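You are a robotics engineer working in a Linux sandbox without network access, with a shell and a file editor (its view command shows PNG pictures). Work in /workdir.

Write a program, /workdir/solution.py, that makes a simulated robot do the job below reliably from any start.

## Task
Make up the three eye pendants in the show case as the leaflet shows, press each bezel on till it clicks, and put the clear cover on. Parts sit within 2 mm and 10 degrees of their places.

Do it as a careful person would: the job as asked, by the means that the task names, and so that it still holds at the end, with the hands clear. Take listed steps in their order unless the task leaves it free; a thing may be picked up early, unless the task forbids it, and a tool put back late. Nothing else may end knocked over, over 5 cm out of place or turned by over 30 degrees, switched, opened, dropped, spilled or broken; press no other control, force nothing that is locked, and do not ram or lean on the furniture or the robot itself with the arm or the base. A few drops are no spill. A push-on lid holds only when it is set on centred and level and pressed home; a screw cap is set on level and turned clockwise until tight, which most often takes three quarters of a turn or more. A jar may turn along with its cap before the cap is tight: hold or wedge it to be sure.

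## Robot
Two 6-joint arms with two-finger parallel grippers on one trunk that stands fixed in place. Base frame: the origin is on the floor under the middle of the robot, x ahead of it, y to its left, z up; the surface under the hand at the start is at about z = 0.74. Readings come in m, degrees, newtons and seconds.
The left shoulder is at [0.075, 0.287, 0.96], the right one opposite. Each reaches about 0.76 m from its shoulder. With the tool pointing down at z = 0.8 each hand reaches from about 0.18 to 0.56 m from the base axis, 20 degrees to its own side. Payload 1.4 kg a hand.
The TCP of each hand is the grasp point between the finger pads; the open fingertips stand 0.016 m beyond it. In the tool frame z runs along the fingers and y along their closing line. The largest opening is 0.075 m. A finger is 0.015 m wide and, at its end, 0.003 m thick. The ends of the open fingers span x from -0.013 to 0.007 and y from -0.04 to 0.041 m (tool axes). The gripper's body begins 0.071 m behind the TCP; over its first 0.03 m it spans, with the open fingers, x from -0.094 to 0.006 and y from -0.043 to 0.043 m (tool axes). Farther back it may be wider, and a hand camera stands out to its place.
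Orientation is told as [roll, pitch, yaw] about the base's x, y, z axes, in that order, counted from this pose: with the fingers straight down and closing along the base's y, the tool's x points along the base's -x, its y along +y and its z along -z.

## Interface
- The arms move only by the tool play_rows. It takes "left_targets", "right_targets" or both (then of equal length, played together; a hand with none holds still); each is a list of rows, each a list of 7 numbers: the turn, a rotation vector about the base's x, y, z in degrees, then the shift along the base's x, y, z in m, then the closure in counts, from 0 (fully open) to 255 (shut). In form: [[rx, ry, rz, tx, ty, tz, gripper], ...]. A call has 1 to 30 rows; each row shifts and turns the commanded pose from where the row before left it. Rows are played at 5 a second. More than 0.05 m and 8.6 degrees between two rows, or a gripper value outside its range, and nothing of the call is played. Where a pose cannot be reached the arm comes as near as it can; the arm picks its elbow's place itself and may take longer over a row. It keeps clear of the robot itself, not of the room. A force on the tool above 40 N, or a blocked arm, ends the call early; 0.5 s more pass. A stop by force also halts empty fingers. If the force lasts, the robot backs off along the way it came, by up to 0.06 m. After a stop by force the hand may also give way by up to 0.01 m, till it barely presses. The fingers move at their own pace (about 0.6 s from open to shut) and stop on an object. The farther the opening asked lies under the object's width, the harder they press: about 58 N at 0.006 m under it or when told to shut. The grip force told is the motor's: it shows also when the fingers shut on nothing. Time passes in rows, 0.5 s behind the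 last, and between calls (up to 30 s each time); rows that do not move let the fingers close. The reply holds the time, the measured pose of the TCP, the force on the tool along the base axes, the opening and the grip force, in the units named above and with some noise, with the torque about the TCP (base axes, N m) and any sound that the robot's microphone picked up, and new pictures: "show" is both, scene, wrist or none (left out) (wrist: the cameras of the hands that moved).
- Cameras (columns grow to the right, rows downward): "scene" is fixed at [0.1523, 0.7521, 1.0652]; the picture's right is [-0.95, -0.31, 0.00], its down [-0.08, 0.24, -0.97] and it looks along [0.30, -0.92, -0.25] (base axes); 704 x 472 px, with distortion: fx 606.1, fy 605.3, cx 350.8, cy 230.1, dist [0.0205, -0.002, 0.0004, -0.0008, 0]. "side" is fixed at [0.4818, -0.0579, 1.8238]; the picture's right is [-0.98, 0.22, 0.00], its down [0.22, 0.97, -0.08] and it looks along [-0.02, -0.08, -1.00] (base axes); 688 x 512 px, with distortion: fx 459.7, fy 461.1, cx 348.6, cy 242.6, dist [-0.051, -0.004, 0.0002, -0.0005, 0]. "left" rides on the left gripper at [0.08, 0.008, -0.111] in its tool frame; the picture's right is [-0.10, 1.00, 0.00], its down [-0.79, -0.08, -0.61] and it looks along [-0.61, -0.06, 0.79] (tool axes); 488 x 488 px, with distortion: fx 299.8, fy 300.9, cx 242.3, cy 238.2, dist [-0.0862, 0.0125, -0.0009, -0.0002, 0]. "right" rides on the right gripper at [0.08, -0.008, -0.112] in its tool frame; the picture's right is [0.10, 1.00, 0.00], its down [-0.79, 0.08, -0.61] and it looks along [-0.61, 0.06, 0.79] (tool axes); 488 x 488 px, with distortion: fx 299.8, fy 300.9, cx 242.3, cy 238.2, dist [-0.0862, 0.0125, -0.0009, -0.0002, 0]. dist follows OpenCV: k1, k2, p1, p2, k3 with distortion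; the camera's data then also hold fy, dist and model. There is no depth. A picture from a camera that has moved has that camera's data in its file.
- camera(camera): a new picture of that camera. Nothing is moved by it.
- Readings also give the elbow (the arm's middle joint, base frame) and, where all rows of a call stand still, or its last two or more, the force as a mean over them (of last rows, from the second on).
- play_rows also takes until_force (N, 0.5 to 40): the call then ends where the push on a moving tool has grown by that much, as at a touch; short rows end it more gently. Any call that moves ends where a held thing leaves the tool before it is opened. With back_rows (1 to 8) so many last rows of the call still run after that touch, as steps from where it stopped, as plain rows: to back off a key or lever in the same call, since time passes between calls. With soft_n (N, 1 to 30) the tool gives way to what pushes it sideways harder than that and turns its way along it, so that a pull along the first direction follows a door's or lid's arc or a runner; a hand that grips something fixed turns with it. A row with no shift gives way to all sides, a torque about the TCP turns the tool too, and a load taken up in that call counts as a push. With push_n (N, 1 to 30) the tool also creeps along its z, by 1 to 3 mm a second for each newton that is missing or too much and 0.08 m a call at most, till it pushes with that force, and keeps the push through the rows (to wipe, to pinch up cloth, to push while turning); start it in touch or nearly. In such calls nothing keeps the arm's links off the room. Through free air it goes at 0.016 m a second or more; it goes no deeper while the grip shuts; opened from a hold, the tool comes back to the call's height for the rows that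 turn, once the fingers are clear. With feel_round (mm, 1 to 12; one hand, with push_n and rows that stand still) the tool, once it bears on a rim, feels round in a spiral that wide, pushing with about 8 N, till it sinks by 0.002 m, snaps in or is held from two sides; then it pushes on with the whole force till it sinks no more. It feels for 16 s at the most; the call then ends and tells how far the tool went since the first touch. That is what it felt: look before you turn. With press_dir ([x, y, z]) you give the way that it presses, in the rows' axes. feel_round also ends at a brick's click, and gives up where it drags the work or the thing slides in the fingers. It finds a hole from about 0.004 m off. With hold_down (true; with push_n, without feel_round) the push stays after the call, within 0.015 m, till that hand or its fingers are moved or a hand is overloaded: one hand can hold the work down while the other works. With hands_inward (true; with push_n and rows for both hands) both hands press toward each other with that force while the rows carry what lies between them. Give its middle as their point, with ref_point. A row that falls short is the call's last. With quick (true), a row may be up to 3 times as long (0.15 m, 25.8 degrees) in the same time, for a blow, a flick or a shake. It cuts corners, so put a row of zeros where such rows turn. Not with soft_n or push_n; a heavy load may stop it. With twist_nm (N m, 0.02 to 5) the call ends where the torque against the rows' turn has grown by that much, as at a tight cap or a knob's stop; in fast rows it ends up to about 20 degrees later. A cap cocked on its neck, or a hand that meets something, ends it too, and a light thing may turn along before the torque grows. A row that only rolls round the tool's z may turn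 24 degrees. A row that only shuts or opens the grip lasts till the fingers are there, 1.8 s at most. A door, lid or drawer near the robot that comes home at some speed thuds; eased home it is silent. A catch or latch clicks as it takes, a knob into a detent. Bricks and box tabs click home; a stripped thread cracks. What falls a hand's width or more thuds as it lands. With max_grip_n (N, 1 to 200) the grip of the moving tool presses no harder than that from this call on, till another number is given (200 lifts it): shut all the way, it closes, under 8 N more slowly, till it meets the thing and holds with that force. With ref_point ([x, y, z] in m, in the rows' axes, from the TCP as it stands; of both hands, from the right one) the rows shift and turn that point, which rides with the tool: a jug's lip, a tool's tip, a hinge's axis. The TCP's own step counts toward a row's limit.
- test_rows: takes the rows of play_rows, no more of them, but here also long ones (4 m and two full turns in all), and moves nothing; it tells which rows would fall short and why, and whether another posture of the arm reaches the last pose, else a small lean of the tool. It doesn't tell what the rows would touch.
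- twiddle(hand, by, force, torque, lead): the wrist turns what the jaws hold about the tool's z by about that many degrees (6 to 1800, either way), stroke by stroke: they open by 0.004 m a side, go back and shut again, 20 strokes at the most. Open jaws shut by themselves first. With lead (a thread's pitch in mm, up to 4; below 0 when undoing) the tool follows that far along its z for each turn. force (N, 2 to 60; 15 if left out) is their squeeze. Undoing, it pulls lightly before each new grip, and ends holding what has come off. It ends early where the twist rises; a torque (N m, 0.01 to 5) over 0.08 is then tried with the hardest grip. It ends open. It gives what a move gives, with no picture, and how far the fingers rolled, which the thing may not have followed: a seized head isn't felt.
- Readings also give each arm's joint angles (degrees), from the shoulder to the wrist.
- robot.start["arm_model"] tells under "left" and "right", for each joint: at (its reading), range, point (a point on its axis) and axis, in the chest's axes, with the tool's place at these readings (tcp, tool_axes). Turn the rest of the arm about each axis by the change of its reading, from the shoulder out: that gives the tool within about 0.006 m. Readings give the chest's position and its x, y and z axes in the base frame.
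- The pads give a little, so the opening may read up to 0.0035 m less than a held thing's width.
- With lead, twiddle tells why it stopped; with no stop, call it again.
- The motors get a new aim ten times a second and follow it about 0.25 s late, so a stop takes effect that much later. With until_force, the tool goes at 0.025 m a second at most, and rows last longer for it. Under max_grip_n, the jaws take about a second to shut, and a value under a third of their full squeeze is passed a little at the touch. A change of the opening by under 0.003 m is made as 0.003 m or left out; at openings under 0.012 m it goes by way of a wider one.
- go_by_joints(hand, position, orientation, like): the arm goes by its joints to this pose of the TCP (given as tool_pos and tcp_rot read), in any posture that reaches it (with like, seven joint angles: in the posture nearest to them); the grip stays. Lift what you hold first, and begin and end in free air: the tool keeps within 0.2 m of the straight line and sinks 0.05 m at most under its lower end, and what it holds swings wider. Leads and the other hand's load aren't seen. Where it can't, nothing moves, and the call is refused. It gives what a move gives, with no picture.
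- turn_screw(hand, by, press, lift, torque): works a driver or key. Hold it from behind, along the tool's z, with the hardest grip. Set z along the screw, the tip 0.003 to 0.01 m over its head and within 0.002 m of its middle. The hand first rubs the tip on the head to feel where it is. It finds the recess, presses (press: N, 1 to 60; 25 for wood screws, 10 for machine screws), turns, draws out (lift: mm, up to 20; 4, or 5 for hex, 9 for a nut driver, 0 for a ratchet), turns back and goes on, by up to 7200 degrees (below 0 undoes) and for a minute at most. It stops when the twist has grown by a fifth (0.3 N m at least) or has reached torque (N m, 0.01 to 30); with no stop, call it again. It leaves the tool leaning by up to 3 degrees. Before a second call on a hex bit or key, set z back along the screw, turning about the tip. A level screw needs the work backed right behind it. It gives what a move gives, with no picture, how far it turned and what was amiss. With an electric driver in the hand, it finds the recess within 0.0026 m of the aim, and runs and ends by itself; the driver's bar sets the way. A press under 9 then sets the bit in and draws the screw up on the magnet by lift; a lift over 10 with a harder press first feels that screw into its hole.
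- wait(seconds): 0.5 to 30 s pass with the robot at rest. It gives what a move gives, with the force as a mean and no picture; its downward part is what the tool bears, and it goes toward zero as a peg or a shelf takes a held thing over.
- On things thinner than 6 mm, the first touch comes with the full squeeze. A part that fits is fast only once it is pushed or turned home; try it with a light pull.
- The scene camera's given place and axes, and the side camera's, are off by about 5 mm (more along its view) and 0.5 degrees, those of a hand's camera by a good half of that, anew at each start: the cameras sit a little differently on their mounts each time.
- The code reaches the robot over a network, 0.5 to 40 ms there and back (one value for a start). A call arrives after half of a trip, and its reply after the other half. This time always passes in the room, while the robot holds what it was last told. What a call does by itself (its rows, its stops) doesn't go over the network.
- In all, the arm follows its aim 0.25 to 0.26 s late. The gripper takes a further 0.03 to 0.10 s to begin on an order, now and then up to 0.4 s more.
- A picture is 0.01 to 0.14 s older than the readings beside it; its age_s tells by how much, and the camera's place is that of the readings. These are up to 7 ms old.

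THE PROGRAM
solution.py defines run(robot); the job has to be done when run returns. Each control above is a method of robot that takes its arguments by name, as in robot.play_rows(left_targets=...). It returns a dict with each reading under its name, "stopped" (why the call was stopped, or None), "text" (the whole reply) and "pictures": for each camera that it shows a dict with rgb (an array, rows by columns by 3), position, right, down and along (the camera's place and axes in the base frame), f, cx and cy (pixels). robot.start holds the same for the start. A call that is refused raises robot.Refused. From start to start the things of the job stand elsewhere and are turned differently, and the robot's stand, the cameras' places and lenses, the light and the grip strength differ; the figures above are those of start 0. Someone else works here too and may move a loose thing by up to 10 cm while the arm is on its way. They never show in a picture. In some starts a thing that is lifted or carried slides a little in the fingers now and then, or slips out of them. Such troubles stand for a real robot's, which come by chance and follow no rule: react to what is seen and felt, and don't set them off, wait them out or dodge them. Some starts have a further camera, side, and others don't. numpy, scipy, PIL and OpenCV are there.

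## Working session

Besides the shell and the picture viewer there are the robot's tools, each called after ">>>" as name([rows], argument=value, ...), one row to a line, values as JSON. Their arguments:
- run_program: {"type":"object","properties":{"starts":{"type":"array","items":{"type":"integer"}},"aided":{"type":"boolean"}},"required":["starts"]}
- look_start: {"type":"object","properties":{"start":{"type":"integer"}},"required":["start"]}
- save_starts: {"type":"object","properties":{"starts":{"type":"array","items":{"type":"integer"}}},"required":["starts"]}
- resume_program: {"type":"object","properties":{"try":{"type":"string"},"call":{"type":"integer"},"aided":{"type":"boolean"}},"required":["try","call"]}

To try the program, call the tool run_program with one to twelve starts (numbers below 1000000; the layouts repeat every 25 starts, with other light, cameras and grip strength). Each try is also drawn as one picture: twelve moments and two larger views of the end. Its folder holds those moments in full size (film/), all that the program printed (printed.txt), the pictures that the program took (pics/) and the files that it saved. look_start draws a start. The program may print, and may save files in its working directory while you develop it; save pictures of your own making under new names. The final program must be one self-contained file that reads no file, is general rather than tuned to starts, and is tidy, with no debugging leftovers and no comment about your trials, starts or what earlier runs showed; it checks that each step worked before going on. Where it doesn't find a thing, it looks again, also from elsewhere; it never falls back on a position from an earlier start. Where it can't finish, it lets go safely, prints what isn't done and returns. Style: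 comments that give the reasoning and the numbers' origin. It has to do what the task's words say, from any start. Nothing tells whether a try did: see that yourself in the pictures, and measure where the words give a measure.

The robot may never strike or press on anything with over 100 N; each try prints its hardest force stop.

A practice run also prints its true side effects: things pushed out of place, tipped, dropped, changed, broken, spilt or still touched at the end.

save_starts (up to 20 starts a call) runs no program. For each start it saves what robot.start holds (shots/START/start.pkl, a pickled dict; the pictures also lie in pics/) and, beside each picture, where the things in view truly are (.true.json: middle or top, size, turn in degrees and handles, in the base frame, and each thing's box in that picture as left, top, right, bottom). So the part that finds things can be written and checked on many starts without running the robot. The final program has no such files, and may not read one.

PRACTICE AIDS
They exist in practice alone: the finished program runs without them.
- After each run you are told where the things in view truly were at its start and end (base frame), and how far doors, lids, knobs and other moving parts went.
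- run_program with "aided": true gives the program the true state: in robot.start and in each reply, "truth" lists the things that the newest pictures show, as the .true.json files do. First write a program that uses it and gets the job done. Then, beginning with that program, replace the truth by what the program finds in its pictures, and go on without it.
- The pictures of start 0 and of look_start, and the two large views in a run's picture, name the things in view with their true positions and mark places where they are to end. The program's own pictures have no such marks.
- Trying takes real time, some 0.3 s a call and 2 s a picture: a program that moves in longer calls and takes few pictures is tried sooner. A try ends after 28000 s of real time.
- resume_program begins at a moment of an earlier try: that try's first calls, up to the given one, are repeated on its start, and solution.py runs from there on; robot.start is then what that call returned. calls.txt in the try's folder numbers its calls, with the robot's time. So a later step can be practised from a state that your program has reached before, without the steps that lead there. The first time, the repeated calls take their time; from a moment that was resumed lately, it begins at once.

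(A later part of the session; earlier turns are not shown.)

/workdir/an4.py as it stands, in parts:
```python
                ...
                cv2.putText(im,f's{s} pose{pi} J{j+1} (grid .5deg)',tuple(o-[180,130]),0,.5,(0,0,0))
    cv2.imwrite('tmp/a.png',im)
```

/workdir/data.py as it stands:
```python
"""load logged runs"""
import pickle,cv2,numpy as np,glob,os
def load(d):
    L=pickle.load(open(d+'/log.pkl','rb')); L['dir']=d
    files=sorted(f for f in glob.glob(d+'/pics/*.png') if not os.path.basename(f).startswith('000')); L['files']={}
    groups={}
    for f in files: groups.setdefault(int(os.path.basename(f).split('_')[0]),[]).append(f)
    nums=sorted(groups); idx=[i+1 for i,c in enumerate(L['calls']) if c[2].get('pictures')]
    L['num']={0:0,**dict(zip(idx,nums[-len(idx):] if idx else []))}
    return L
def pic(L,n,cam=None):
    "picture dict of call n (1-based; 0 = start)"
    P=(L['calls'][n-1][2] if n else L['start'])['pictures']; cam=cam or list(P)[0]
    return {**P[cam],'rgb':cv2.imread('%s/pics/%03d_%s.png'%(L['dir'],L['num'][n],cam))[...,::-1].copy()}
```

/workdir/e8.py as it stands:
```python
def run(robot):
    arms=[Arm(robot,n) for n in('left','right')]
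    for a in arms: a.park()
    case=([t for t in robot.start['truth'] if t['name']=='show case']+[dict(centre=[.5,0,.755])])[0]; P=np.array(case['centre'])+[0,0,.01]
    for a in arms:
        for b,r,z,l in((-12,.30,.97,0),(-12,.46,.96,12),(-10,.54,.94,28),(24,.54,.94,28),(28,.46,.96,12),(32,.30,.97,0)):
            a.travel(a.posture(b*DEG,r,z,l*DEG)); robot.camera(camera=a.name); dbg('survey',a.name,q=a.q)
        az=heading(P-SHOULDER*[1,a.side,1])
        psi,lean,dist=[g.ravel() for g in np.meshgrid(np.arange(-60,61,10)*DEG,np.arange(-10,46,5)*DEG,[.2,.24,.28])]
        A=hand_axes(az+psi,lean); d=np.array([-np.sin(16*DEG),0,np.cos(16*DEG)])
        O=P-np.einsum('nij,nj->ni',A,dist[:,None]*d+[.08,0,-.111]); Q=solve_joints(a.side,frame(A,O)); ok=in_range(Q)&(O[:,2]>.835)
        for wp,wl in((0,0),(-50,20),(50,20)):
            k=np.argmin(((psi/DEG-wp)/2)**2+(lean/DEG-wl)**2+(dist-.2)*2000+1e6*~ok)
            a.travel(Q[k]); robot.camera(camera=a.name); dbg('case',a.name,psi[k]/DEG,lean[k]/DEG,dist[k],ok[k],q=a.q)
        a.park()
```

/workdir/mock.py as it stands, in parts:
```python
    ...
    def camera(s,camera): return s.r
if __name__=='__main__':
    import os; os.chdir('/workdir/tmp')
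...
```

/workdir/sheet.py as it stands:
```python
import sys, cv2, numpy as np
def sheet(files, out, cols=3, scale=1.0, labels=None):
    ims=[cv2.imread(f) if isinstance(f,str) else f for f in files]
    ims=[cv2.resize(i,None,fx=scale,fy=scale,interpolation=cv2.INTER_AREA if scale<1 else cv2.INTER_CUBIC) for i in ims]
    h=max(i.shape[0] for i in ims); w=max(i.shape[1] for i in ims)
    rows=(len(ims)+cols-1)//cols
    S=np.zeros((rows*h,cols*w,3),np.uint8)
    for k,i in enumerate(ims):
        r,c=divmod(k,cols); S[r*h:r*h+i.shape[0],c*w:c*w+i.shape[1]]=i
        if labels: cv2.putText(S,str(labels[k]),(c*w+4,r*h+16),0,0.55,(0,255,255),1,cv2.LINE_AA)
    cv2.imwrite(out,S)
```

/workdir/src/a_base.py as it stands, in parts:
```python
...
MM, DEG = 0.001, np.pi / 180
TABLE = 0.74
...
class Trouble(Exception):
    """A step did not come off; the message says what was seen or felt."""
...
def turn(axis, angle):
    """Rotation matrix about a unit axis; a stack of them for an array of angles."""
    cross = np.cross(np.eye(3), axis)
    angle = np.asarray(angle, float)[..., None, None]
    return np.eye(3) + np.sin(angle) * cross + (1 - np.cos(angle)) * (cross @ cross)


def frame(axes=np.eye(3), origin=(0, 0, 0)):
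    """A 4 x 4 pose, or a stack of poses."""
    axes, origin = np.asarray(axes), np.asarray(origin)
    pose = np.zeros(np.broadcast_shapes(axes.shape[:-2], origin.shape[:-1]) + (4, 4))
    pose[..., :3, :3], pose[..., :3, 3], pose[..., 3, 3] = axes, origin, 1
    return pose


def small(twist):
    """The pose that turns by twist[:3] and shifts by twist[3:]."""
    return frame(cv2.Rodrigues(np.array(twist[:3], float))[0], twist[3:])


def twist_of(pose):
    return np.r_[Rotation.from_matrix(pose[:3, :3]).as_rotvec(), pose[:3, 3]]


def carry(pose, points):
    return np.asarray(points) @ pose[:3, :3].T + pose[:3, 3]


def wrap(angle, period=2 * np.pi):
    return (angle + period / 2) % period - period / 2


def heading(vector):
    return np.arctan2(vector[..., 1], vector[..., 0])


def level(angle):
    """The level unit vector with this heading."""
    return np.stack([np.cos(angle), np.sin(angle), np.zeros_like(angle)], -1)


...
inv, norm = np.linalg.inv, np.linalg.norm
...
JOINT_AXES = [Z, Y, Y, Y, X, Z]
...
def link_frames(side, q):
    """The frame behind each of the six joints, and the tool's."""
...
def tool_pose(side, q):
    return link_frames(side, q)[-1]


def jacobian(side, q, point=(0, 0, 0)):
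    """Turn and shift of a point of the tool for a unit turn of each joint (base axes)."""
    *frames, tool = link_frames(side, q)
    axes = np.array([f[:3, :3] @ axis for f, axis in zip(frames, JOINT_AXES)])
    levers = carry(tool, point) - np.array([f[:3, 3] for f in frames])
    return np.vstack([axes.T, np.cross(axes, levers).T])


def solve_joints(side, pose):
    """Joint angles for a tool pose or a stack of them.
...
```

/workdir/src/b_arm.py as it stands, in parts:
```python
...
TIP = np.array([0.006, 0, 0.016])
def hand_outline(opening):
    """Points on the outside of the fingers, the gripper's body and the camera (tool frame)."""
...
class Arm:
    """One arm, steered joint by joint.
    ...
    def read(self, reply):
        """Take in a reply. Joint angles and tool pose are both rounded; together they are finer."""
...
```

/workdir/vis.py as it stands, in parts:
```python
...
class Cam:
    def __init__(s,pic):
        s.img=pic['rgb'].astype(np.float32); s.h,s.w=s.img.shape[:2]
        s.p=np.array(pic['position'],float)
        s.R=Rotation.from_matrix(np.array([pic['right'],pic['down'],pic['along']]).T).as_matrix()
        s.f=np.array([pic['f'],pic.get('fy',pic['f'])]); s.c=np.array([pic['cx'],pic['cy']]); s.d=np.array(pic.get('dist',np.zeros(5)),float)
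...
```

```bash
cd /workdir && cat > src/c_view.py <<'E'
# ---------------------------------------------------------------- where the hands truly are

class Rig:
    """Kalman filter for what the readings do not show, and for the place of the case.

    For each arm it holds the joints' zero errors, their give under the arm's own weight and the
    camera's shift on its mount. Pictures of the case and of the fingertips correct them.
    """
    ZERO, GIVE, MOUNT = slice(0, 6), slice(6, 12), slice(12, 18)
    # Sizes of these errors, from fitting them to some hundred pictures of the case.
    USUAL_GIVE = np.array([0, 0.07, 0, 0.55, 1.2, 0]) * DEG
    SPREAD = np.r_[np.array([0.8, 1.5, 1.4, 1.4, 1.9, 2.7, 0, 0.05, 0.1, 0.2, 0.9, 0]) * DEG,
                   [0.3 * DEG] * 3, [4 * MM] * 3]
    PLAY = 0.14 * DEG
    # Rough masses of the links behind joints 2 to 6, and their middles in the links' frames.
    MASSES = [(1.3, (0, 0, 0.13)), (1.0, (-0.03, 0, 0.12)), (0.45, (0, 0, 0.05)),
              (0.4, (0, 0, 0)), (0.7, (0.004, 0, 0.066))]

    def __init__(self, robot, arms):
        self.state = np.r_[np.tile(np.r_[np.zeros(6), self.USUAL_GIVE, np.zeros(6)], 2), np.zeros(3)]
        self.doubt = np.diag(np.r_[self.SPREAD, self.SPREAD, np.zeros(3)] ** 2)
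        self.mounts = {}
        for arm in arms:
            picture = robot.start["pictures"][arm.name]
            axes = Rotation.from_matrix(np.array([picture[k] for k in ("right", "down", "along")]).T)
            self.mounts[arm] = inv(tool_pose(arm.side, arm.q)) @ frame(axes.as_matrix(), picture["position"])

    def own(self, arm):
        return self.state[:18] if arm.side > 0 else self.state[18:36]

    def error(self, arm, q):
        """How far each joint truly is from its reading."""
        frames = link_frames(arm.side, q)[:6]
        middles = np.array([carry(f, middle) for f, (_, middle) in zip(frames[1:], self.MASSES)])
        weights = np.outer([mass for mass, _ in self.MASSES], -9.81 * Z)
        moments = np.cumsum(np.cross(middles, weights)[::-1], 0)[::-1]
        moments -= np.cross([f[:3, 3] for f in frames[1:]], np.cumsum(weights[::-1], 0)[::-1])
        torque = np.r_[0, [m @ f[:3, :3] @ axis for m, f, axis in zip(moments, frames[1:], JOINT_AXES[1:])]]
        return self.own(arm)[self.ZERO] + self.own(arm)[self.GIVE] * torque

    def tool(self, arm, q=None):
        q = arm.q if q is None else q
        return tool_pose(arm.side, q + self.error(arm, q))

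    def joints(self, arm, pose):
        """The readings at which the tool truly has this pose."""
        q = solve_joints(arm.side, pose)
        return q - self.error(arm, q - self.error(arm, q))

    def mount(self, arm):
        return self.mounts[arm] @ small(self.own(arm)[self.MOUNT])

    def camera(self, arm, q):
        return self.tool(arm, q) @ self.mount(arm)

    @property
    def case(self):
        """The case's frame: on the table under its middle, x along it, the rings' gaps toward +y."""
        x, y, yaw = self.state[36:]
        return frame(turn(Z, yaw), (x, y, TABLE))

    def put_case(self, pose):
        """Start afresh on the case, at about this pose."""
        self.state[36:] = *pose[:2, 3], heading(pose[:3, 0])
        self.doubt[36:], self.doubt[:, 36:] = 0, 0
        self.loosen_case(0.03, 10 * DEG)

    def loosen_case(self, shift, twist):
        self.doubt[36:, 36:] += np.diag(np.square([shift, shift, twist]))

    def slope(self, miss):
        """Derivative of miss() by the state."""
        base, columns = miss(), []
        for k in range(len(self.state)):
            self.state[k] += 1e-6
            columns.append((miss() - base) / 1e-6)
            self.state[k] -= 1e-6
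        return np.array(columns).T

    def learn(self, miss, noise):
        """Take in a measurement: miss() is zero but for noise of this covariance."""
        before = self.state.copy()
        for _ in range(2):
            slope = self.slope(miss)
            gain = self.doubt @ slope.T @ inv(slope @ self.doubt @ slope.T + noise)
            self.state = before - gain @ (miss() + slope @ (before - self.state))
        self.doubt -= gain @ slope @ self.doubt

    def play(self, arm, q, pose):
        """Covariance that the joints' play gives to a pose seen from the hand, in that pose's axes."""
        effect = np.kron(np.eye(2), pose[:3, :3].T) @ jacobian(
            arm.side, q, (inv(self.tool(arm, q)) @ pose)[:3, 3])
        return effect @ effect.T * self.PLAY**2


# ---------------------------------------------------------------- pictures

TABLE_COLOUR = np.array([0.8, 0.9, 1.0], np.float32)


class View:
    """A picture of a hand's camera, scaled so that the blue-grey table has TABLE_COLOUR."""

    def __init__(self, rig, arm, picture):
        self.rig, self.arm, self.q, self.opening = rig, arm, arm.q.copy(), arm.opening
        self.focal = np.array([picture["f"], picture.get("fy", picture["f"])])
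        self.centre = np.array([picture["cx"], picture["cy"]])
        self.dist = np.array(picture.get("dist", np.zeros(5)), float)
        rgb = picture["rgb"].astype(np.float32)
        self.size = np.array(rgb.shape[1::-1])
        self.hand = self.hand_mask()
        # The table is the bluest large thing in sight.
        colours = cv2.blur(rgb, (5, 5))[~self.hand][::7]
        colours = colours[colours[:, 2] > 0.5 * np.percentile(colours[:, 2], 90)]
        blueness = np.log((colours[:, 2] + 1) / (colours[:, 0] + 1))
        table = np.median(colours[blueness > np.percentile(blueness, 93) - 0.15], 0)
        self.image = rgb * (TABLE_COLOUR / np.maximum(table, 1))

    @property
    def pose(self):
        return self.rig.camera(self.arm, self.q)

    def pixels(self, points):
        """Pixels of points in the camera's frame."""
        flat = np.clip(points[..., :2] / np.maximum(points[..., 2:], 1e-3), -1.4, 1.4)
        x, y, r2 = flat[..., 0], flat[..., 1], (flat**2).sum(-1)
        k1, k2, p1, p2, k3 = self.dist
        bulge = 1 + r2 * (k1 + r2 * (k2 + r2 * k3))
        return np.stack([x * bulge + 2 * p1 * x * y + p2 * (r2 + 2 * x * x),
                         y * bulge + p1 * (r2 + 2 * y * y) + 2 * p2 * x * y], -1) * self.focal + self.centre

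    def sample(self, pixels, image=None):
        return cv2.remap(self.image if image is None else image, np.float32(pixels), None,
                         cv2.INTER_CUBIC, borderMode=cv2.BORDER_REPLICATE)

    def shows(self, pixels, hidden=None):
        """Whether these pixels are in the picture and not hidden (by the hand, if no mask is given)."""
        at = np.clip(np.round(pixels).astype(int), 0, self.size - 1)
        hidden = self.hand if hidden is None else hidden
        return ((pixels > 2) & (pixels < self.size - 3)).all(-1) & ~hidden[at[..., 1], at[..., 0]]

    def covered(self, shapes, margin):
        """Mask of these convex shapes (each a set of points in the camera's frame), widened by pixels."""
        mask = np.zeros(self.size[::-1], np.uint8)
        for points in shapes:
            cv2.fillConvexPoly(mask, cv2.convexHull(np.round(self.pixels(points)).astype(np.int32)), 1)
        return cv2.dilate(mask, np.ones((2 * margin + 1,) * 2)) > 0

    def hand_mask(self):
        fingers = hand_outline(self.opening + 1e-4)
        fingers = fingers[fingers[:, 0] < 0.01]
        body = [(x, y, z) for x in (-0.094, 0.008) for y in (-0.075, 0.075) for z in (-0.052, -0.11)]
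        shapes = (fingers[fingers[:, 1] < 0], fingers[fingers[:, 1] > 0], body)
        return self.covered([carry(inv(self.rig.mount(self.arm)), shape) for shape in shapes], 2)

    def from_above(self, corner, shape, step, height):
        """The level plane at this height as a map (rows along x), and where on it the picture shows."""
        grid = np.stack([*np.indices(shape) * step + np.reshape(corner, (2, 1, 1)),
                         np.full(shape, height)], -1)
        pixels = self.pixels(carry(inv(self.pose), grid))
        return self.sample(pixels), self.shows(pixels)

    def find_edges(self, pixels, normals, colours, reach):
        """The strongest edge within reach pixels of each point, across its line, and its strength.

        A row of colours weighs red, green and blue to something that rises along the normal;
        a row of zeros stands for any change.
        """
        steps = np.arange(-reach - 1.5, reach + 1.6, 0.5)
        line = pixels[:, None] + steps[:, None] * normals[:, None]
        beside = normals[:, None, ::-1] * [1, -1]
        profile = (self.sample(line - beside) + self.sample(line) + self.sample(line + beside)) / 3
        change, steps = profile[:, 4:] - profile[:, :-4], steps[2:-2]
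        rise = np.where(colours.any(1)[:, None], (change * colours[:, None]).sum(-1), norm(change, axis=-1))
        peaks = (rise[:, 1:-1] >= rise[:, :-2]) & (rise[:, 1:-1] >= rise[:, 2:])
        best = np.argmax(peaks * rise[:, 1:-1] * np.exp(-0.7 * (steps[1:-1] / reach) ** 2), 1)
        each = np.arange(len(best))
        before, top, after = (rise[each, best + k] for k in range(3))
        finer = np.clip((before - after) / np.minimum(2 * (before - 2 * top + after), -1e-6), -1, 1)
        return pixels + (steps[best + 1] + 0.5 * finer)[:, None] * normals, top * peaks[each, best]


class Fit:
    """A model's edges fitted to a view, starting from a pose (base frame) with this covariance.

    edges(eye) gives points, their lines' directions and colour weights in the model's frame, as seen
    from eye. The search narrows through reaches (pixels). Results: pose, info (inverse covariance
    from the picture alone), count of points in sight, and share of those that lie on an edge.
    """
    # Neighbouring points err alike, so each counts as less sure than its 0.25 pixel of scatter.
    NOISE = 1.0

    def __init__(self, view, edges, pose, doubt, reaches, hidden=None, faint=0.035):
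        camera = view.pose
        start = seen = inv(camera) @ pose
        prior = inv(doubt + 1e-12 * np.eye(6))
        for reach in reaches:
            points, lines, colours = edges(inv(seen)[:3, 3])
            pixels = view.pixels(carry(seen, points))
            along = view.pixels(carry(seen, points + 1e-4 * lines)) - pixels
            normals = along[:, ::-1] * [-1, 1] / (norm(along, axis=1)[:, None] + 1e-12)
            hits, strength = view.find_edges(pixels, normals, colours, reach)
            sight = view.shows(pixels, hidden)
            used = sight & view.shows(hits, hidden) & (strength > faint)
            for _ in range(4):
                miss = ((hits - view.pixels(carry(seen, points))) * normals).sum(1)
                slope = np.array([((hits - view.pixels(carry(seen @ small(1e-6 * e), points))) * normals).sum(1)
                                  - miss for e in np.eye(6)]).T / -1e-6
                weight = used / (1 + (miss / (0.25 * reach)) ** 2) / self.NOISE**2
                self.info = slope.T @ (slope * weight[:, None])
                pull = slope.T @ (weight * miss) - prior @ twist_of(inv(start) @ seen)
                seen = seen @ small(np.linalg.solve(self.info + prior, pull))
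        self.pose, self.seen = camera @ seen, seen
        self.count = sight.sum()
        self.share = (used & (np.abs(miss) < 0.8)).sum() / max(self.count, 1)
        self.trace = pixels, used, miss, sight  #DBG


def spread(tilt, twist, across, up):
    """Covariance of a pose whose z stands upright."""
    return np.diag(np.square([tilt, tilt, twist, across, across, up]))


def outline(circles, angles, eye, side):
    """Points and directions of the outline that circles (radius, height) round z have from eye.

    side is 1 for the outline of a body and -1 for that of a hole through it.
    """
    circles, out = np.asarray(circles), level(angles)
    points = out[:, None] * circles[:, :1] + Z * circles[:, 1:]
    rays = points - eye
    best = np.argmax(side * np.arctan2((rays * out[:, None]).sum(-1), -rays[..., 2]), 1)
    return points[np.arange(len(angles)), best], level(angles + np.pi / 2)


def box_sides(half, counts):
    """Points along a level rectangle, their lines' directions and the outward normals."""
    parts = []
    for k, out in enumerate(level(np.arange(4) * np.pi / 2)):
        line = np.cross(Z, out)
        offsets = np.linspace(-1, 1, counts[1 - k % 2]) * (half[1 - k % 2] - 0.004)
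        points = out * half[k % 2] + np.outer(offsets, line)
        parts.append(np.stack(np.broadcast_arrays(points, line, out)))
    return np.concatenate(parts, 1)


def box_corners(half, low, high):
    return np.array([(x * half[0], y * half[1], z) for x in (-1, 1) for y in (-1, 1) for z in (low, high)])


def find_fingertips(rig, arm, views):
    """Correct the camera's mount by the open fingertips, which are dark in every view."""
    brightest = np.percentile([view.image.mean(2) for view in views], 70, axis=0).astype(np.float32)
    tips = TIP + np.outer([-1, 1], Y) * (views[0].opening / 2 + 1.5 * MM)

    def expected():
        return views[0].pixels(carry(inv(rig.mount(arm)), tips))

    found = []
    for corner in expected() - 35:
        grid = np.stack(np.meshgrid(*np.arange(280)[None] / 4 + corner[:, None]), -1)
        patch = views[0].sample(grid, brightest)
        dark = patch < (np.percentile(patch, 2) + np.median(patch[:40])) / 2
        _, labels = cv2.connectedComponents(dark.astype(np.uint8))
        if not dark[-1].any():
            raise Trouble(f"the {arm.name} camera does not show the fingertips")
        rows, columns = np.nonzero(labels == np.argmax(np.bincount(labels[-1][dark[-1]])))
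        found.append(corner + np.array([columns[rows < rows.min() + 10].mean(), rows.min()]) / 4)
    rig.learn(lambda: (expected() - found).ravel(), np.eye(4) * 0.3**2)
    for view in views:
        view.hand = view.hand_mask()


E
cat > src/d_case.py <<'E'
# ---------------------------------------------------------------- the case

# Measured in pictures: a wooden base, a red pad on it, and on that three brass rings with a gap.
BASE_HALF, BASE_TOP = np.array([96, 43]) * MM, 17.3 * MM
PAD_HALF, PAD_TOP = np.array([87, 32.8]) * MM, 26 * MM
RING_TOP = 30 * MM
RING = np.array([(24.6, 26), (24.6, 30), (20.7, 30), (20, 29.2), (20, 26)]) * MM
SEATS = np.array([(x, -3, 26) for x in (-56.5, 0, 56.5)]) * MM
# Red less green is high on the pad and near zero on brass; blue is high only on the table.
INTO_PAD, OUT_OF_PAD, ONTO_TABLE = np.array([(1, -1.15, 0), (-0.5, 1.3, 0), (0, 0, 0.5)])


def case_edges(eye):
    parts = []
    for seat in SEATS * [1, 1, 0]:
        for side in (1, -1):
            points, lines = outline(RING, np.linspace(118, 422, 40) * DEG, eye - seat, side)
            parts.append((points + seat, lines, np.tile(side * INTO_PAD, (len(points), 1))))
    for half, low, high, colour in ((PAD_HALF, BASE_TOP, PAD_TOP, OUT_OF_PAD), (BASE_HALF, 0, BASE_TOP, ONTO_TABLE)):
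        points, lines, out = box_sides(half, (24, 10))
        facing = ((eye - points) * out).sum(1) > 0
        points = points + np.outer(np.where(facing, low, high), Z)
        # The pad hides the base's far edges from a low eye, and the base's foot is lost in its shadow.
        behind = points + (eye - points) * (PAD_TOP - BASE_TOP) / (eye[2] - BASE_TOP)
        keep = (half is PAD_HALF) | ~facing & (np.abs(behind[:, :2]) > PAD_HALF + 2 * MM).any(1)
        parts.append((points[keep], lines[keep], np.tile(colour, (keep.sum(), 1))))
    return [np.vstack(column) for column in zip(*parts)]


def red_patches(view):
    """Pose and area of each large red patch, taken to lie at the height of the pad."""
    step, corner = 2 * MM, view.pose[:2, 3] - 0.45
    top, shown = view.from_above(corner, (450, 450), step, TABLE + PAD_TOP)
    red = shown & (top[..., 0] > 2.4 * top[..., 1] + 0.02) & (top[..., 0] > 1.8 * top[..., 2])
    red = cv2.morphologyEx(red.astype(np.uint8), cv2.MORPH_CLOSE, np.ones((7, 7)))
    for contour in cv2.findContours(red, cv2.RETR_EXTERNAL, cv2.CHAIN_APPROX_NONE)[0]:
        if cv2.contourArea(contour) * step**2 > PAD_HALF.prod():
            (column, row), (wide, high), angle = cv2.minAreaRect(contour)
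            yaw = (90 if wide > high else 0) * DEG - angle * DEG
            yield frame(turn(Z, yaw), (*corner + np.array([row, column]) * step, TABLE))


def spot_case(views):
    """The best fit of the case in these views, with no idea of where it is: (view, fit) or None."""
    best, most = None, 0
    for view in views:
        for patch in red_patches(view):
            for flip in (0, np.pi):
                fit = Fit(view, case_edges, patch @ frame(turn(Z, flip)), spread(4 * DEG, 8 * DEG, 0.015, 0.01),
                          (10, 8, 6, 4, 3, 2, 2))
                if fit.share > 0.65 and fit.count > 150 and fit.share**3 * fit.count > most:
                    best, most = (view, fit), fit.share**3 * fit.count
    return best


def learn_case(view, fit):
    rig = view.rig
    noise = (inv(fit.info + 1e-6 * np.eye(6)) + spread(0.25 * DEG, 0.1 * DEG, 0.3 * MM, 0.3 * MM)
             + rig.play(view.arm, view.q, fit.pose))
    rig.learn(lambda: twist_of(inv(view.pose @ fit.seen) @ rig.case), noise)


def follow_case(view, hidden=None):
    """Fit the case where it is thought to be, and learn from that. None if it is not there."""
    rig, expected = view.rig, inv(view.pose) @ view.rig.case
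    slope = rig.slope(lambda: twist_of(inv(view.pose @ expected) @ rig.case))
    doubt = slope @ rig.doubt @ slope.T + rig.play(view.arm, view.q, rig.case) + spread(0.2 * DEG, 0.2 * DEG, MM, 0.5 * MM)
    for reaches in ((5, 3, 2, 2), (14, 10, 7, 5, 3, 2, 2)):
        fit = Fit(view, case_edges, rig.case, doubt * (reaches[0] / 5) ** 2, reaches, hidden)
        if fit.share > 0.65 and fit.count > 50:
            learn_case(view, fit)
            return fit
    return None


E
cat > dev.py <<'E'
"""offline helpers: program namespace + rebuilding rig/views from logs"""
import glob,sys,os,pickle,cv2,numpy as np
from data import *
from sheet import sheet
np.set_printoptions(precision=2,suppress=True,linewidth=190)
def dbg(*a,**k): pass
for f in sorted(glob.glob('/workdir/src/[a-z]_*.py')): exec(compile(open(f).read(),f,'exec'))
class Stub:
    def __init__(s,L): s.start=L['start']
def rebuild(L):
    robot=Stub(L); arms={n:Arm(robot,n) for n in('left','right')}; rig=Rig(robot,arms.values()); views=[]
    for n,(name,kw,r) in enumerate(L['calls'],1):
        if 'time' in r:
            for a in arms.values(): a.read(r)
        for c in r.get('pictures',{}):
            if c in arms: v=View(rig,arms[c],pic(L,n,c)); v.n=n; v.truth=r.get('truth',[]); views.append(v)
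    return rig,arms,views
def show(v,fits=(),sc=2,mask=None,crop=None,gain=150):
    im=np.clip(255*np.clip(v.image[...,::-1]*gain/255,0,1)**.8,0,255).astype(np.uint8); im=cv2.resize(im,None,fx=sc,fy=sc,interpolation=cv2.INTER_CUBIC)
    if mask is not None: cv2.drawContours(im,cv2.findContours(cv2.resize(mask.astype(np.uint8),None,fx=sc,fy=sc,interpolation=0),1,1)[0],-1,(255,255,0))
    for f in fits:
        for p,u,m,s in zip(*f.trace):
            if s: cv2.circle(im,tuple(np.round(((p+.5)*sc-.5)*8).astype(int)),8,(0,255,0) if u and abs(m)<.8 else (255,0,255),-1,cv2.LINE_AA,3)
    if crop is not None: im=cv2.getRectSubPix(im,(int(crop[2]*sc),int(crop[3]*sc)),(float(crop[0]*sc),float(crop[1]*sc)))
    return im
def truths(L):
    "all truth entries seen, by name"
    out={}
    for r in [L['start']]+[c[2] for c in L['calls']]:
        for t in r.get('truth',[]): out.setdefault((t['name'],tuple(np.round(t['centre'],2))),t)
    return list(out.values())
E
cat > t1.py <<'E'
from dev import *
import time
ims=[]
for d in sorted(glob.glob('runs/012_*')):
    t0=time.time(); L=load(d); rig,arms,views=rebuild(L); c=[t for t in truths(L) if t['name']=='show case'][0]
    for a in arms.values(): find_fingertips(rig,a,[v for v in views if v.arm is a][:6])
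    line=[]
    for i,a in enumerate(arms.values()):
        V=[v for v in views if v.arm is a]; b=spot_case(V[:6]); b2=b or spot_case(V[6:7])
        if not b2: line.append('none'); continue
        if i==0: rig.put_case(b2[1].pose)
        learn_case(*b2); line.append('%s%.2f'%('' if b else '*',b2[1].share))
        for v in V[6:]:
            f=follow_case(v); line.append(f and '%.2f'%f.share)
            if f and len(ims)<6 and v is V[7]: ims.append(show(v,[f],1.25,v.hand))
    print(d[-7:],*line,'err',(rig.case[:2,3]-c['centre'][:2])*1e3,round(wrap(rig.state[38]-c['yaw']*DEG)/DEG,1),*[rig.own(a)[15:]*1e3 for a in arms.values()],'%.1fs'%(time.time()-t0))
sheet(ims,'tmp/a.png',3)
E
python t1.py
```

```text
start10 0.72 0.69 None 0.73 0.91 0.90 0.95 0.91 err [6.95 5.46] -0.3 [ 1.   -0.88  4.18] [ 0.48 -1.86  4.35] 1.5s
start13 0.92 0.97 0.93 0.94 0.98 0.91 0.92 0.90 err [13.95 -0.04] 0.6 [-1.05 -1.84 -6.14] [-2.08 -3.62  2.89] 1.5s
start14 0.87 0.83 0.77 0.83 0.97 0.98 0.92 0.97 err [ 7.8  13.07] 2.2 [-0.31  1.81  7.08] [ 1.03 -2.96  0.17] 1.6s
start19 *0.92 0.91 0.93 0.91 1.00 0.95 0.92 0.96 err [ 9.39 -0.62] -0.9 [ 2.18 -0.66 -1.86] [ 1.22 -4.19  4.17] 1.6s
start20 0.94 0.91 0.93 0.98 0.99 0.93 0.90 0.95 err [ 7.99 -5.43] -0.2 [ 0.7  -2.07  2.34] [ 4.69 -5.15  2.9 ] 1.7s
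start22 1.00 0.90 0.92 0.93 0.98 0.94 0.87 0.93 err [-0.53 -1.85] -0.7 [0.35 3.58 1.12] [ 0.01 -4.75 -1.11] 1.7s
start27 0.99 0.99 0.94 0.88 0.95 None 0.89 0.93 err [-7.6   3.09] 0.8 [ 2.71 -2.8   3.  ] [ 1.12 -0.57  0.34] 1.5s
_start3 0.94 0.90 0.93 0.94 0.88 0.75 0.71 0.77 err [7.46 6.93] 0.7 [ 1.68 -2.02  5.84] [-1.29  1.54  1.77] 1.6s
start32 0.96 0.92 0.83 0.92 0.93 0.91 0.87 0.88 err [ 8.83 -5.15] -0.5 [ 0.89 -2.64  1.5 ] [-0.01 -2.14  2.52] 1.7s
start41 none 0.93 None None None err [-626.   72.] 48.0 [ 1.17 -0.91 -0.11] [  8.39 -16.82  -1.97] 1.5s
```

View /workdir/tmp/a.png

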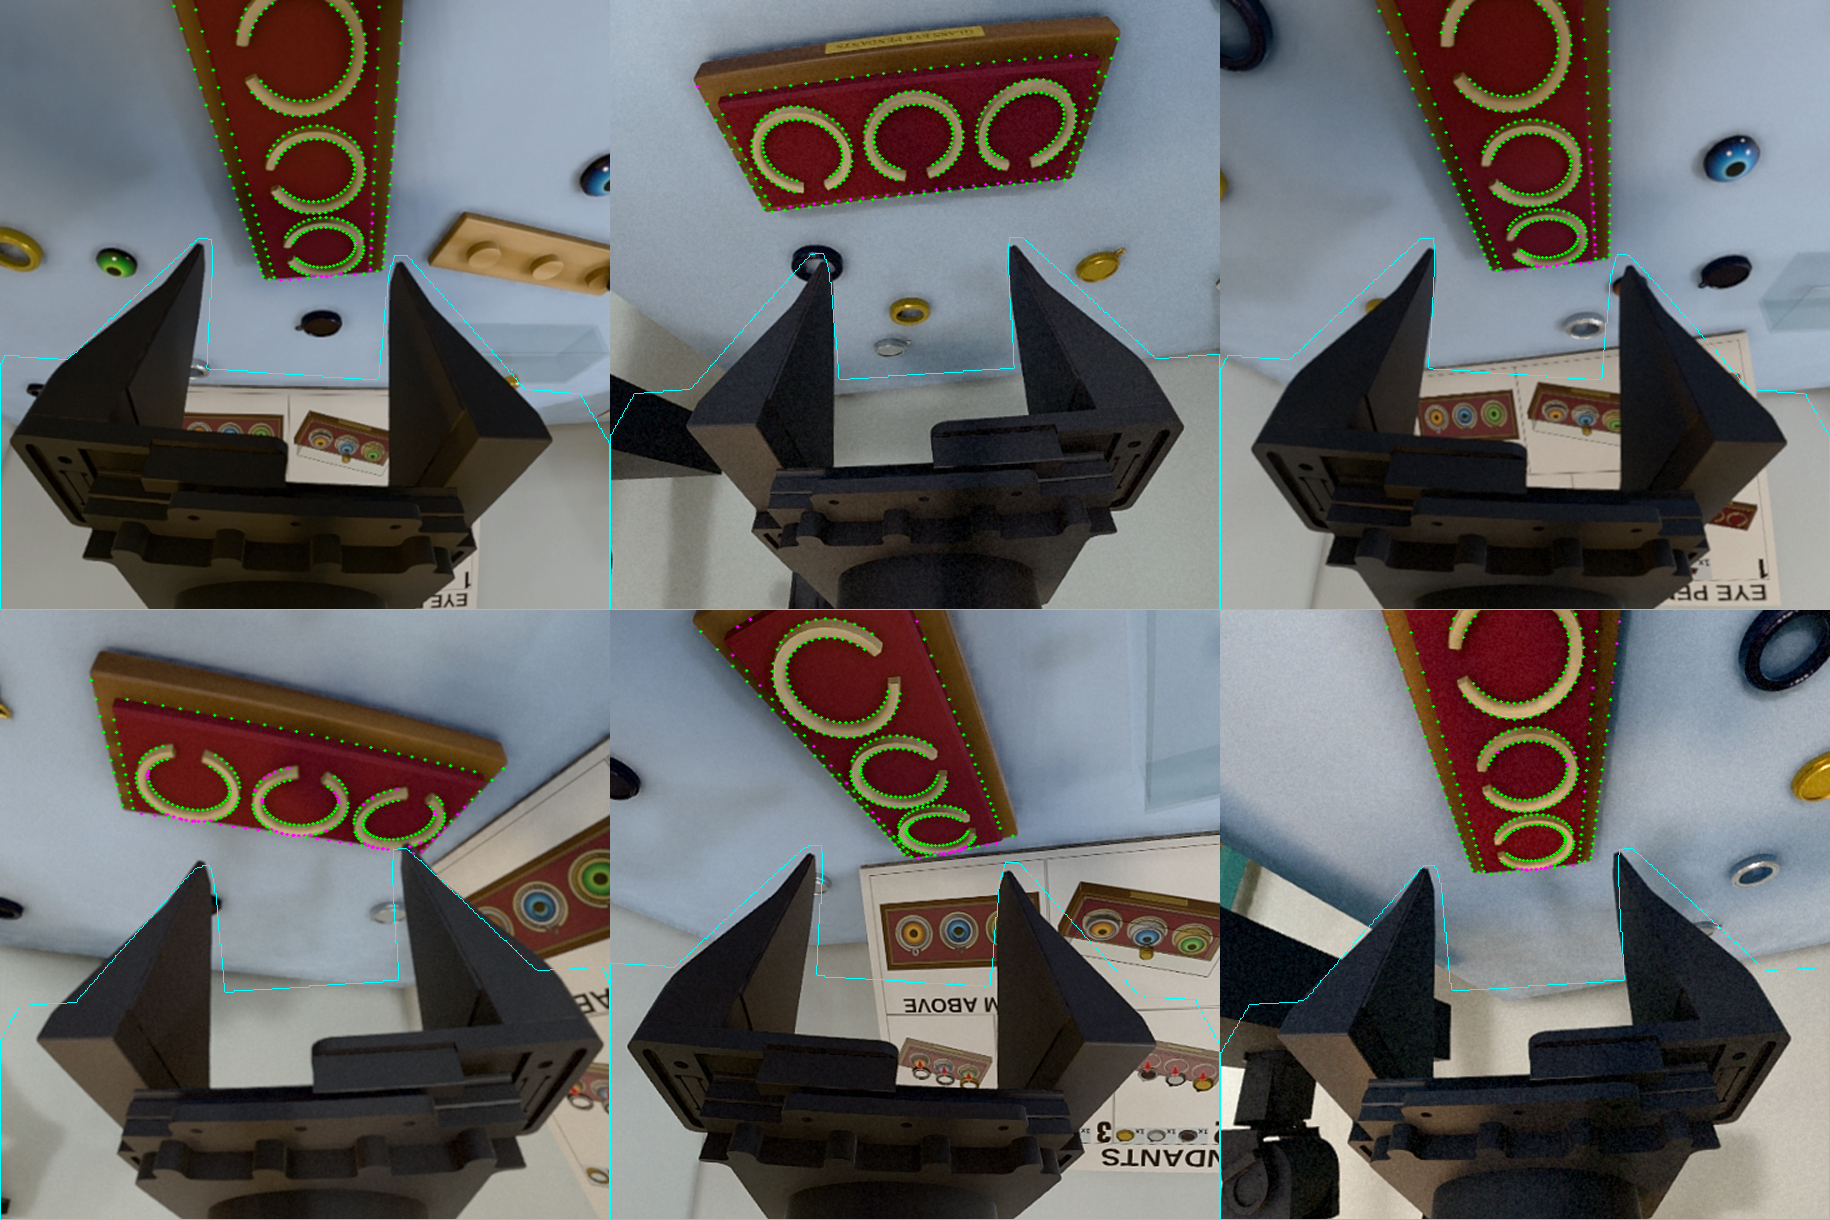

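```bash
cd /workdir && cat > t2.py <<'E'
from dev import *
ims=[]
for s,idx in((41,(6,4)),(3,(15,16)),(10,(4,6)),(27,(15,))):
    L=load(f'runs/012_start{s}'); rig,arms,views=rebuild(L)
    for i in idx:
        v=views[i]; fs=[Fit(v,case_edges,p@frame(turn(Z,fl)),spread(4*DEG,8*DEG,.015,.01),(10,8,6,4,3,2,2)) for p in red_patches(v) for fl in(0,np.pi)]
        print(s,i,[(round(f.share,2),f.count) for f in fs]); ims.append(show(v,sorted(fs,key=lambda f:-f.share)[:1],1)[:330])
sheet(ims,'tmp/a.png',4)
E
python t2.py
```

```text
41 6 [(np.float64(0.61), np.int64(358)), (np.float64(0.33), np.int64(358))]
41 4 [(np.float64(0.63), np.int64(355)), (np.float64(0.43), np.int64(349))]
3 15 [(np.float64(0.75), np.int64(342)), (np.float64(0.45), np.int64(330))]
3 16 [(np.float64(0.15), np.int64(328)), (np.float64(0.64), np.int64(328))]
10 4 [(np.float64(0.25), np.int64(254)), (np.float64(0.3), np.int64(237))]
10 6 [(np.float64(0.39), np.int64(331)), (np.float64(0.69), np.int64(324))]
27 15 [(np.float64(0.38), np.int64(307)), (np.float64(0.91), np.int64(302))]
```

View /workdir/tmp/a.png

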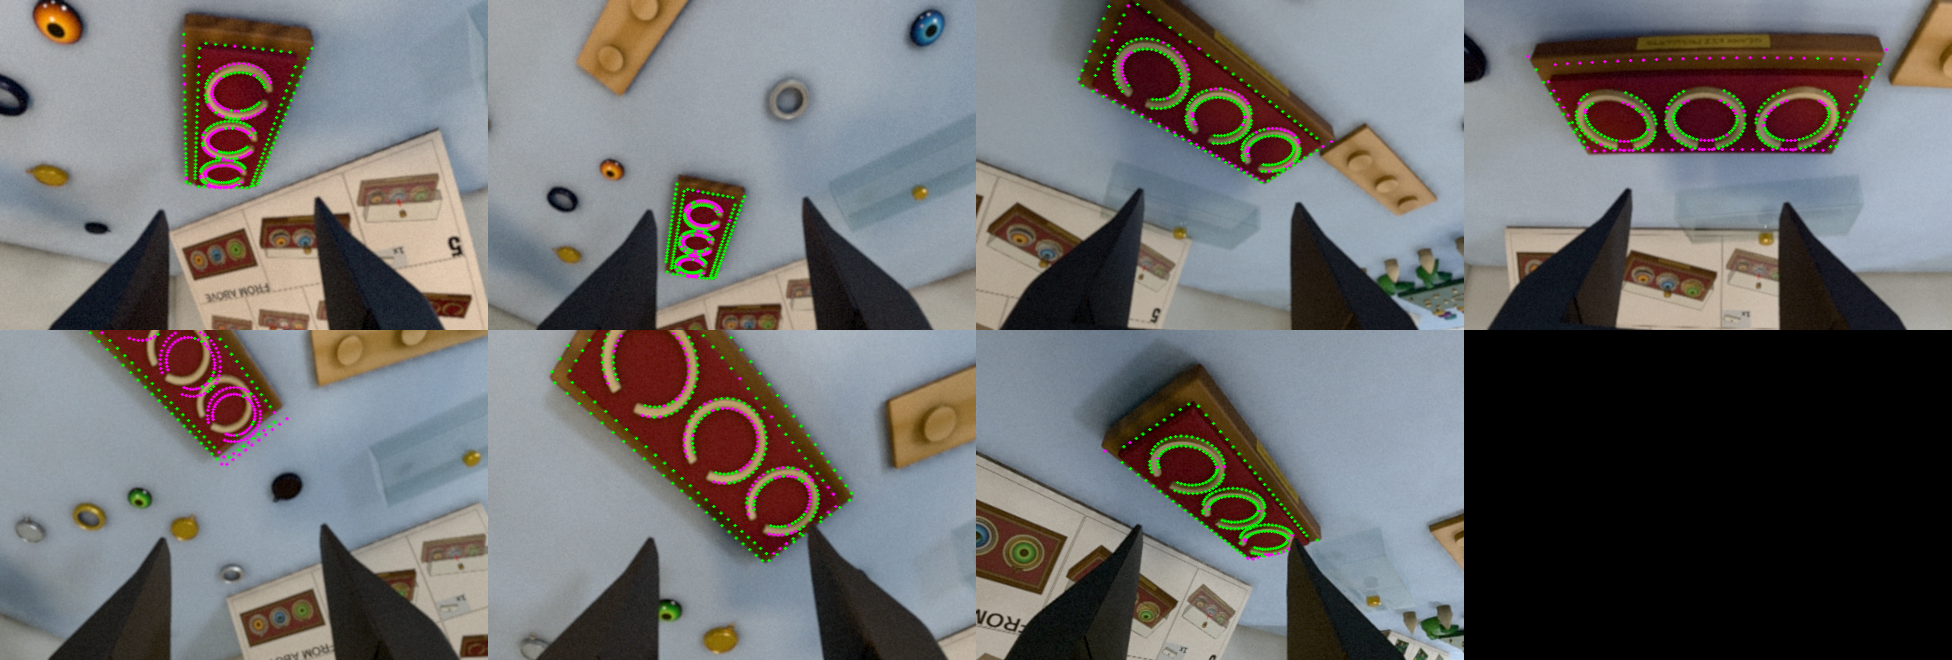

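```bash
cd /workdir && python - <<'E'
s=open('src/d_case.py').read()
a=s.index('# Red less green'); b=s.index('def red_patches')
s=s[:a]+'''

def case_edges(view, pose):
    """The case's edges for Fit, with colour weights suited to this picture."""
    # Red less a multiple of green is high on the pad, and zero on brass whether lit or shaded.
    spokes = SEATS[:, None, None] + 4 * MM * Z + (level(np.linspace(120, 420, 30) * DEG)[:, None]
                                                   * np.linspace(16, 29, 14)[:, None] * MM)
    pixels = view.pixels(carry(inv(view.pose) @ pose, spokes.reshape(90, 14, 3)))
    colours = view.sample(pixels)
    green = colours[..., 1] * (view.shows(pixels) & (colours[..., 0] > 1.2 * colours[..., 2]))
    brass = colours[np.arange(90), green.argmax(1)][green.max(1) >= np.percentile(green.max(1), 60)]
    ratio = np.clip(np.median(brass[:, 0] / (brass[:, 1] + 0.01)), 0.9, 1.6)
    into_pad, out_of_pad, onto_table = np.array([(1, -ratio, 0), (-0.45, ratio, 0), (0, 0, 0.5)])

    def edges(eye):
        parts = []
        for seat in SEATS * [1, 1, 0]:
            for side in (1, -1):
                points, lines = outline(RING, np.linspace(118, 422, 40) * DEG, eye - seat, side)
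                parts.append((points + seat, lines, np.tile(side * into_pad, (len(points), 1))))
        for half, low, high, colour in ((PAD_HALF, BASE_TOP, PAD_TOP, out_of_pad),
                                        (BASE_HALF, 0, BASE_TOP, onto_table)):
            points, lines, out = box_sides(half, (24, 10))
            facing = ((eye - points) * out).sum(1) > 0
            points = points + np.outer(np.where(facing, low, high), Z)
            # The pad hides the base's far edges from a low eye; the base's foot is lost in its shadow.
            sight = points + (eye - points) * (PAD_TOP - BASE_TOP) / (eye[2] - BASE_TOP)
            keep = (half is PAD_HALF) | ~facing & (np.abs(sight[:, :2]) > PAD_HALF + 2 * MM).any(1)
            parts.append((points[keep], lines[keep], np.tile(colour, (keep.sum(), 1))))
        return [np.vstack(column) for column in zip(*parts)]

    return edges


'''+s[b:]
s=s.replace('''            for flip in (0, np.pi):
                fit = Fit(view, case_edges, patch @ frame(turn(Z, flip)), spread(4 * DEG, 8 * DEG, 0.015, 0.01),
                          (10, 8, 6, 4, 3, 2, 2))
''','''            for fit in (fit_case(view, patch @ frame(turn(Z, flip)), spread(4 * DEG, 8 * DEG, 0.015, 0.01), True)
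                        for flip in (0, np.pi)):
''')
s=s.replace('''def spot_case(views):''','''def fit_case(view, pose, doubt, wide, hidden=None):
    if wide:
        pose = Fit(view, case_edges(view, pose), pose, doubt, (16, 12, 9, 7, 5), hidden).pose
    return Fit(view, case_edges(view, pose), pose, doubt, (5, 4, 3, 2, 2), hidden)


def spot_case(views):''')
s=s.replace('''    for reaches in ((5, 3, 2, 2), (14, 10, 7, 5, 3, 2, 2)):
        fit = Fit(view, case_edges, rig.case, doubt * (reaches[0] / 5) ** 2, reaches, hidden)
''','''    for wide in (False, True):
        fit = fit_case(view, rig.case, doubt * (9 if wide else 1), wide, hidden)
''')
s=s.replace("fit.share > 0.65","fit.share > 0.72")
open('src/d_case.py','w').write(s)
E
cat > t1.py <<'E'
from dev import *
import time
def calibrate(L,verbose=False):
    rig,arms,views=rebuild(L); c=[t for t in truths(L) if t['name']=='show case'][0]
    for a in arms.values(): find_fingertips(rig,a,[v for v in views if v.arm is a][:6])
    line=[]; S=views[:6]+views[9:15]
    b=spot_case(S); rig.put_case(b[1].pose); learn_case(*b)
    for a in sorted(arms.values(),key=lambda a:a is not b[0].arm):
        V=[v for v in views if v.arm is a]
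        if a is not b[0].arm:
            b2=spot_case(V[:7]); learn_case(*b2)
        for v in V[6:]+V[:6]:
            f=follow_case(v); v.fit=f; line.append('%.2f'%f.share if f else '-')
    if verbose: print(L['dir'][-7:],*line,'err',(rig.case[:2,3]-c['centre'][:2])*1e3,round(wrap(rig.state[38]-c['yaw']*DEG)/DEG,1))
    return rig,arms,views
if __name__=='__main__':
    R=[]
    for d in sorted(glob.glob('runs/012_*')):
        rig,arms,views=calibrate(load(d),True)
        R+=[np.r_[twist_of(inv(v.pose@v.fit.seen)@rig.case)*np.repeat([1/DEG,1e3],3)] for v in views if v.fit]
    print(np.std(R,0))
E
python t1.py
```

```text
start10 0.90 0.95 0.91 - - - 0.96 0.91 0.94 0.78 - 0.77 - - - - 0.74 0.80 err [5.97 6.22] -0.5
start13 0.92 0.92 0.87 - - - - 0.97 0.93 0.97 0.93 0.94 - - - 0.92 0.92 0.92 err [13.28  0.18] 0.6
start14 0.98 0.92 0.97 0.93 - - 0.98 0.98 0.99 0.85 0.77 0.87 - - - 0.87 0.88 - err [ 7.13 13.97] 1.9
start19 0.95 0.92 0.97 1.00 - - - - 0.99 0.92 0.94 0.94 - - - - 1.00 0.91 err [ 4.55 -1.93] -1.0
start20 0.93 0.90 0.95 0.97 - - 0.96 0.99 1.00 0.92 0.95 1.00 - - - 0.96 0.98 0.97 err [ 6.38 -4.7 ] 0.1
start22 0.90 0.92 0.92 0.96 - - 1.00 0.93 1.00 0.93 0.88 0.94 0.90 - - 0.98 0.88 0.95 err [-1.98 -2.05] -0.1
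start27 0.99 0.95 0.88 1.00 1.00 - 0.96 0.99 - - 0.89 0.92 - - - 0.94 0.84 - err [-8.7   4.13] 0.6
_start3 0.91 0.96 0.95 0.99 - - 0.96 0.94 0.97 0.78 0.80 0.82 - - - 0.89 0.82 0.90 err [5.43 6.61] 0.9
start32 0.96 0.87 0.91 - - - 0.96 0.93 0.99 0.91 0.88 0.90 0.87 0.93 - 0.95 0.93 0.89 err [ 6.45 -4.77] -0.3Traceback (most recent call last):
  File "/workdir/t1.py", line 19, in <module>
    rig,arms,views=calibrate(load(d),True)
                   ~~~~~~~~~^^^^^^^^^^^^^^
  File "/workdir/t1.py", line 11, in calibrate
    b2=spot_case(V[:7]); learn_case(*b2)
                         ~~~~~~~~~~^^^^^
TypeError: dev.learn_case() argument after * must be an iterable, not NoneType
```

```bash
cd /workdir && cat > t2.py <<'E'
from dev import *
ims=[]
for s,i,c in((41,6,(245,110)),(3,15,(230,90)),(10,6,(200,120)),(14,7,(244,110))):
    L=load(f'runs/012_start{s}'); rig,arms,views=rebuild(L)
    v=views[i]; fs=[fit_case(v,p@frame(turn(Z,fl)),spread(4*DEG,8*DEG,.015,.01),True) for p in red_patches(v) for fl in(0,np.pi)]
    print(s,i,[(round(float(f.share),2),int(f.count)) for f in fs]); ims.append(show(v,sorted(fs,key=lambda f:-f.share)[:1],4,crop=(*c,230,150)))
sheet(ims,'tmp/a.png',2)
E
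python t2.py
```

```text
41 6 [(0.68, 358), (0.34, 358)]
3 15 [(0.77, 342), (0.48, 331)]
10 6 [(0.43, 331), (0.81, 324)]
14 7 [(0.2, 333), (0.19, 313), (0.82, 315), (0.7, 316)]
```

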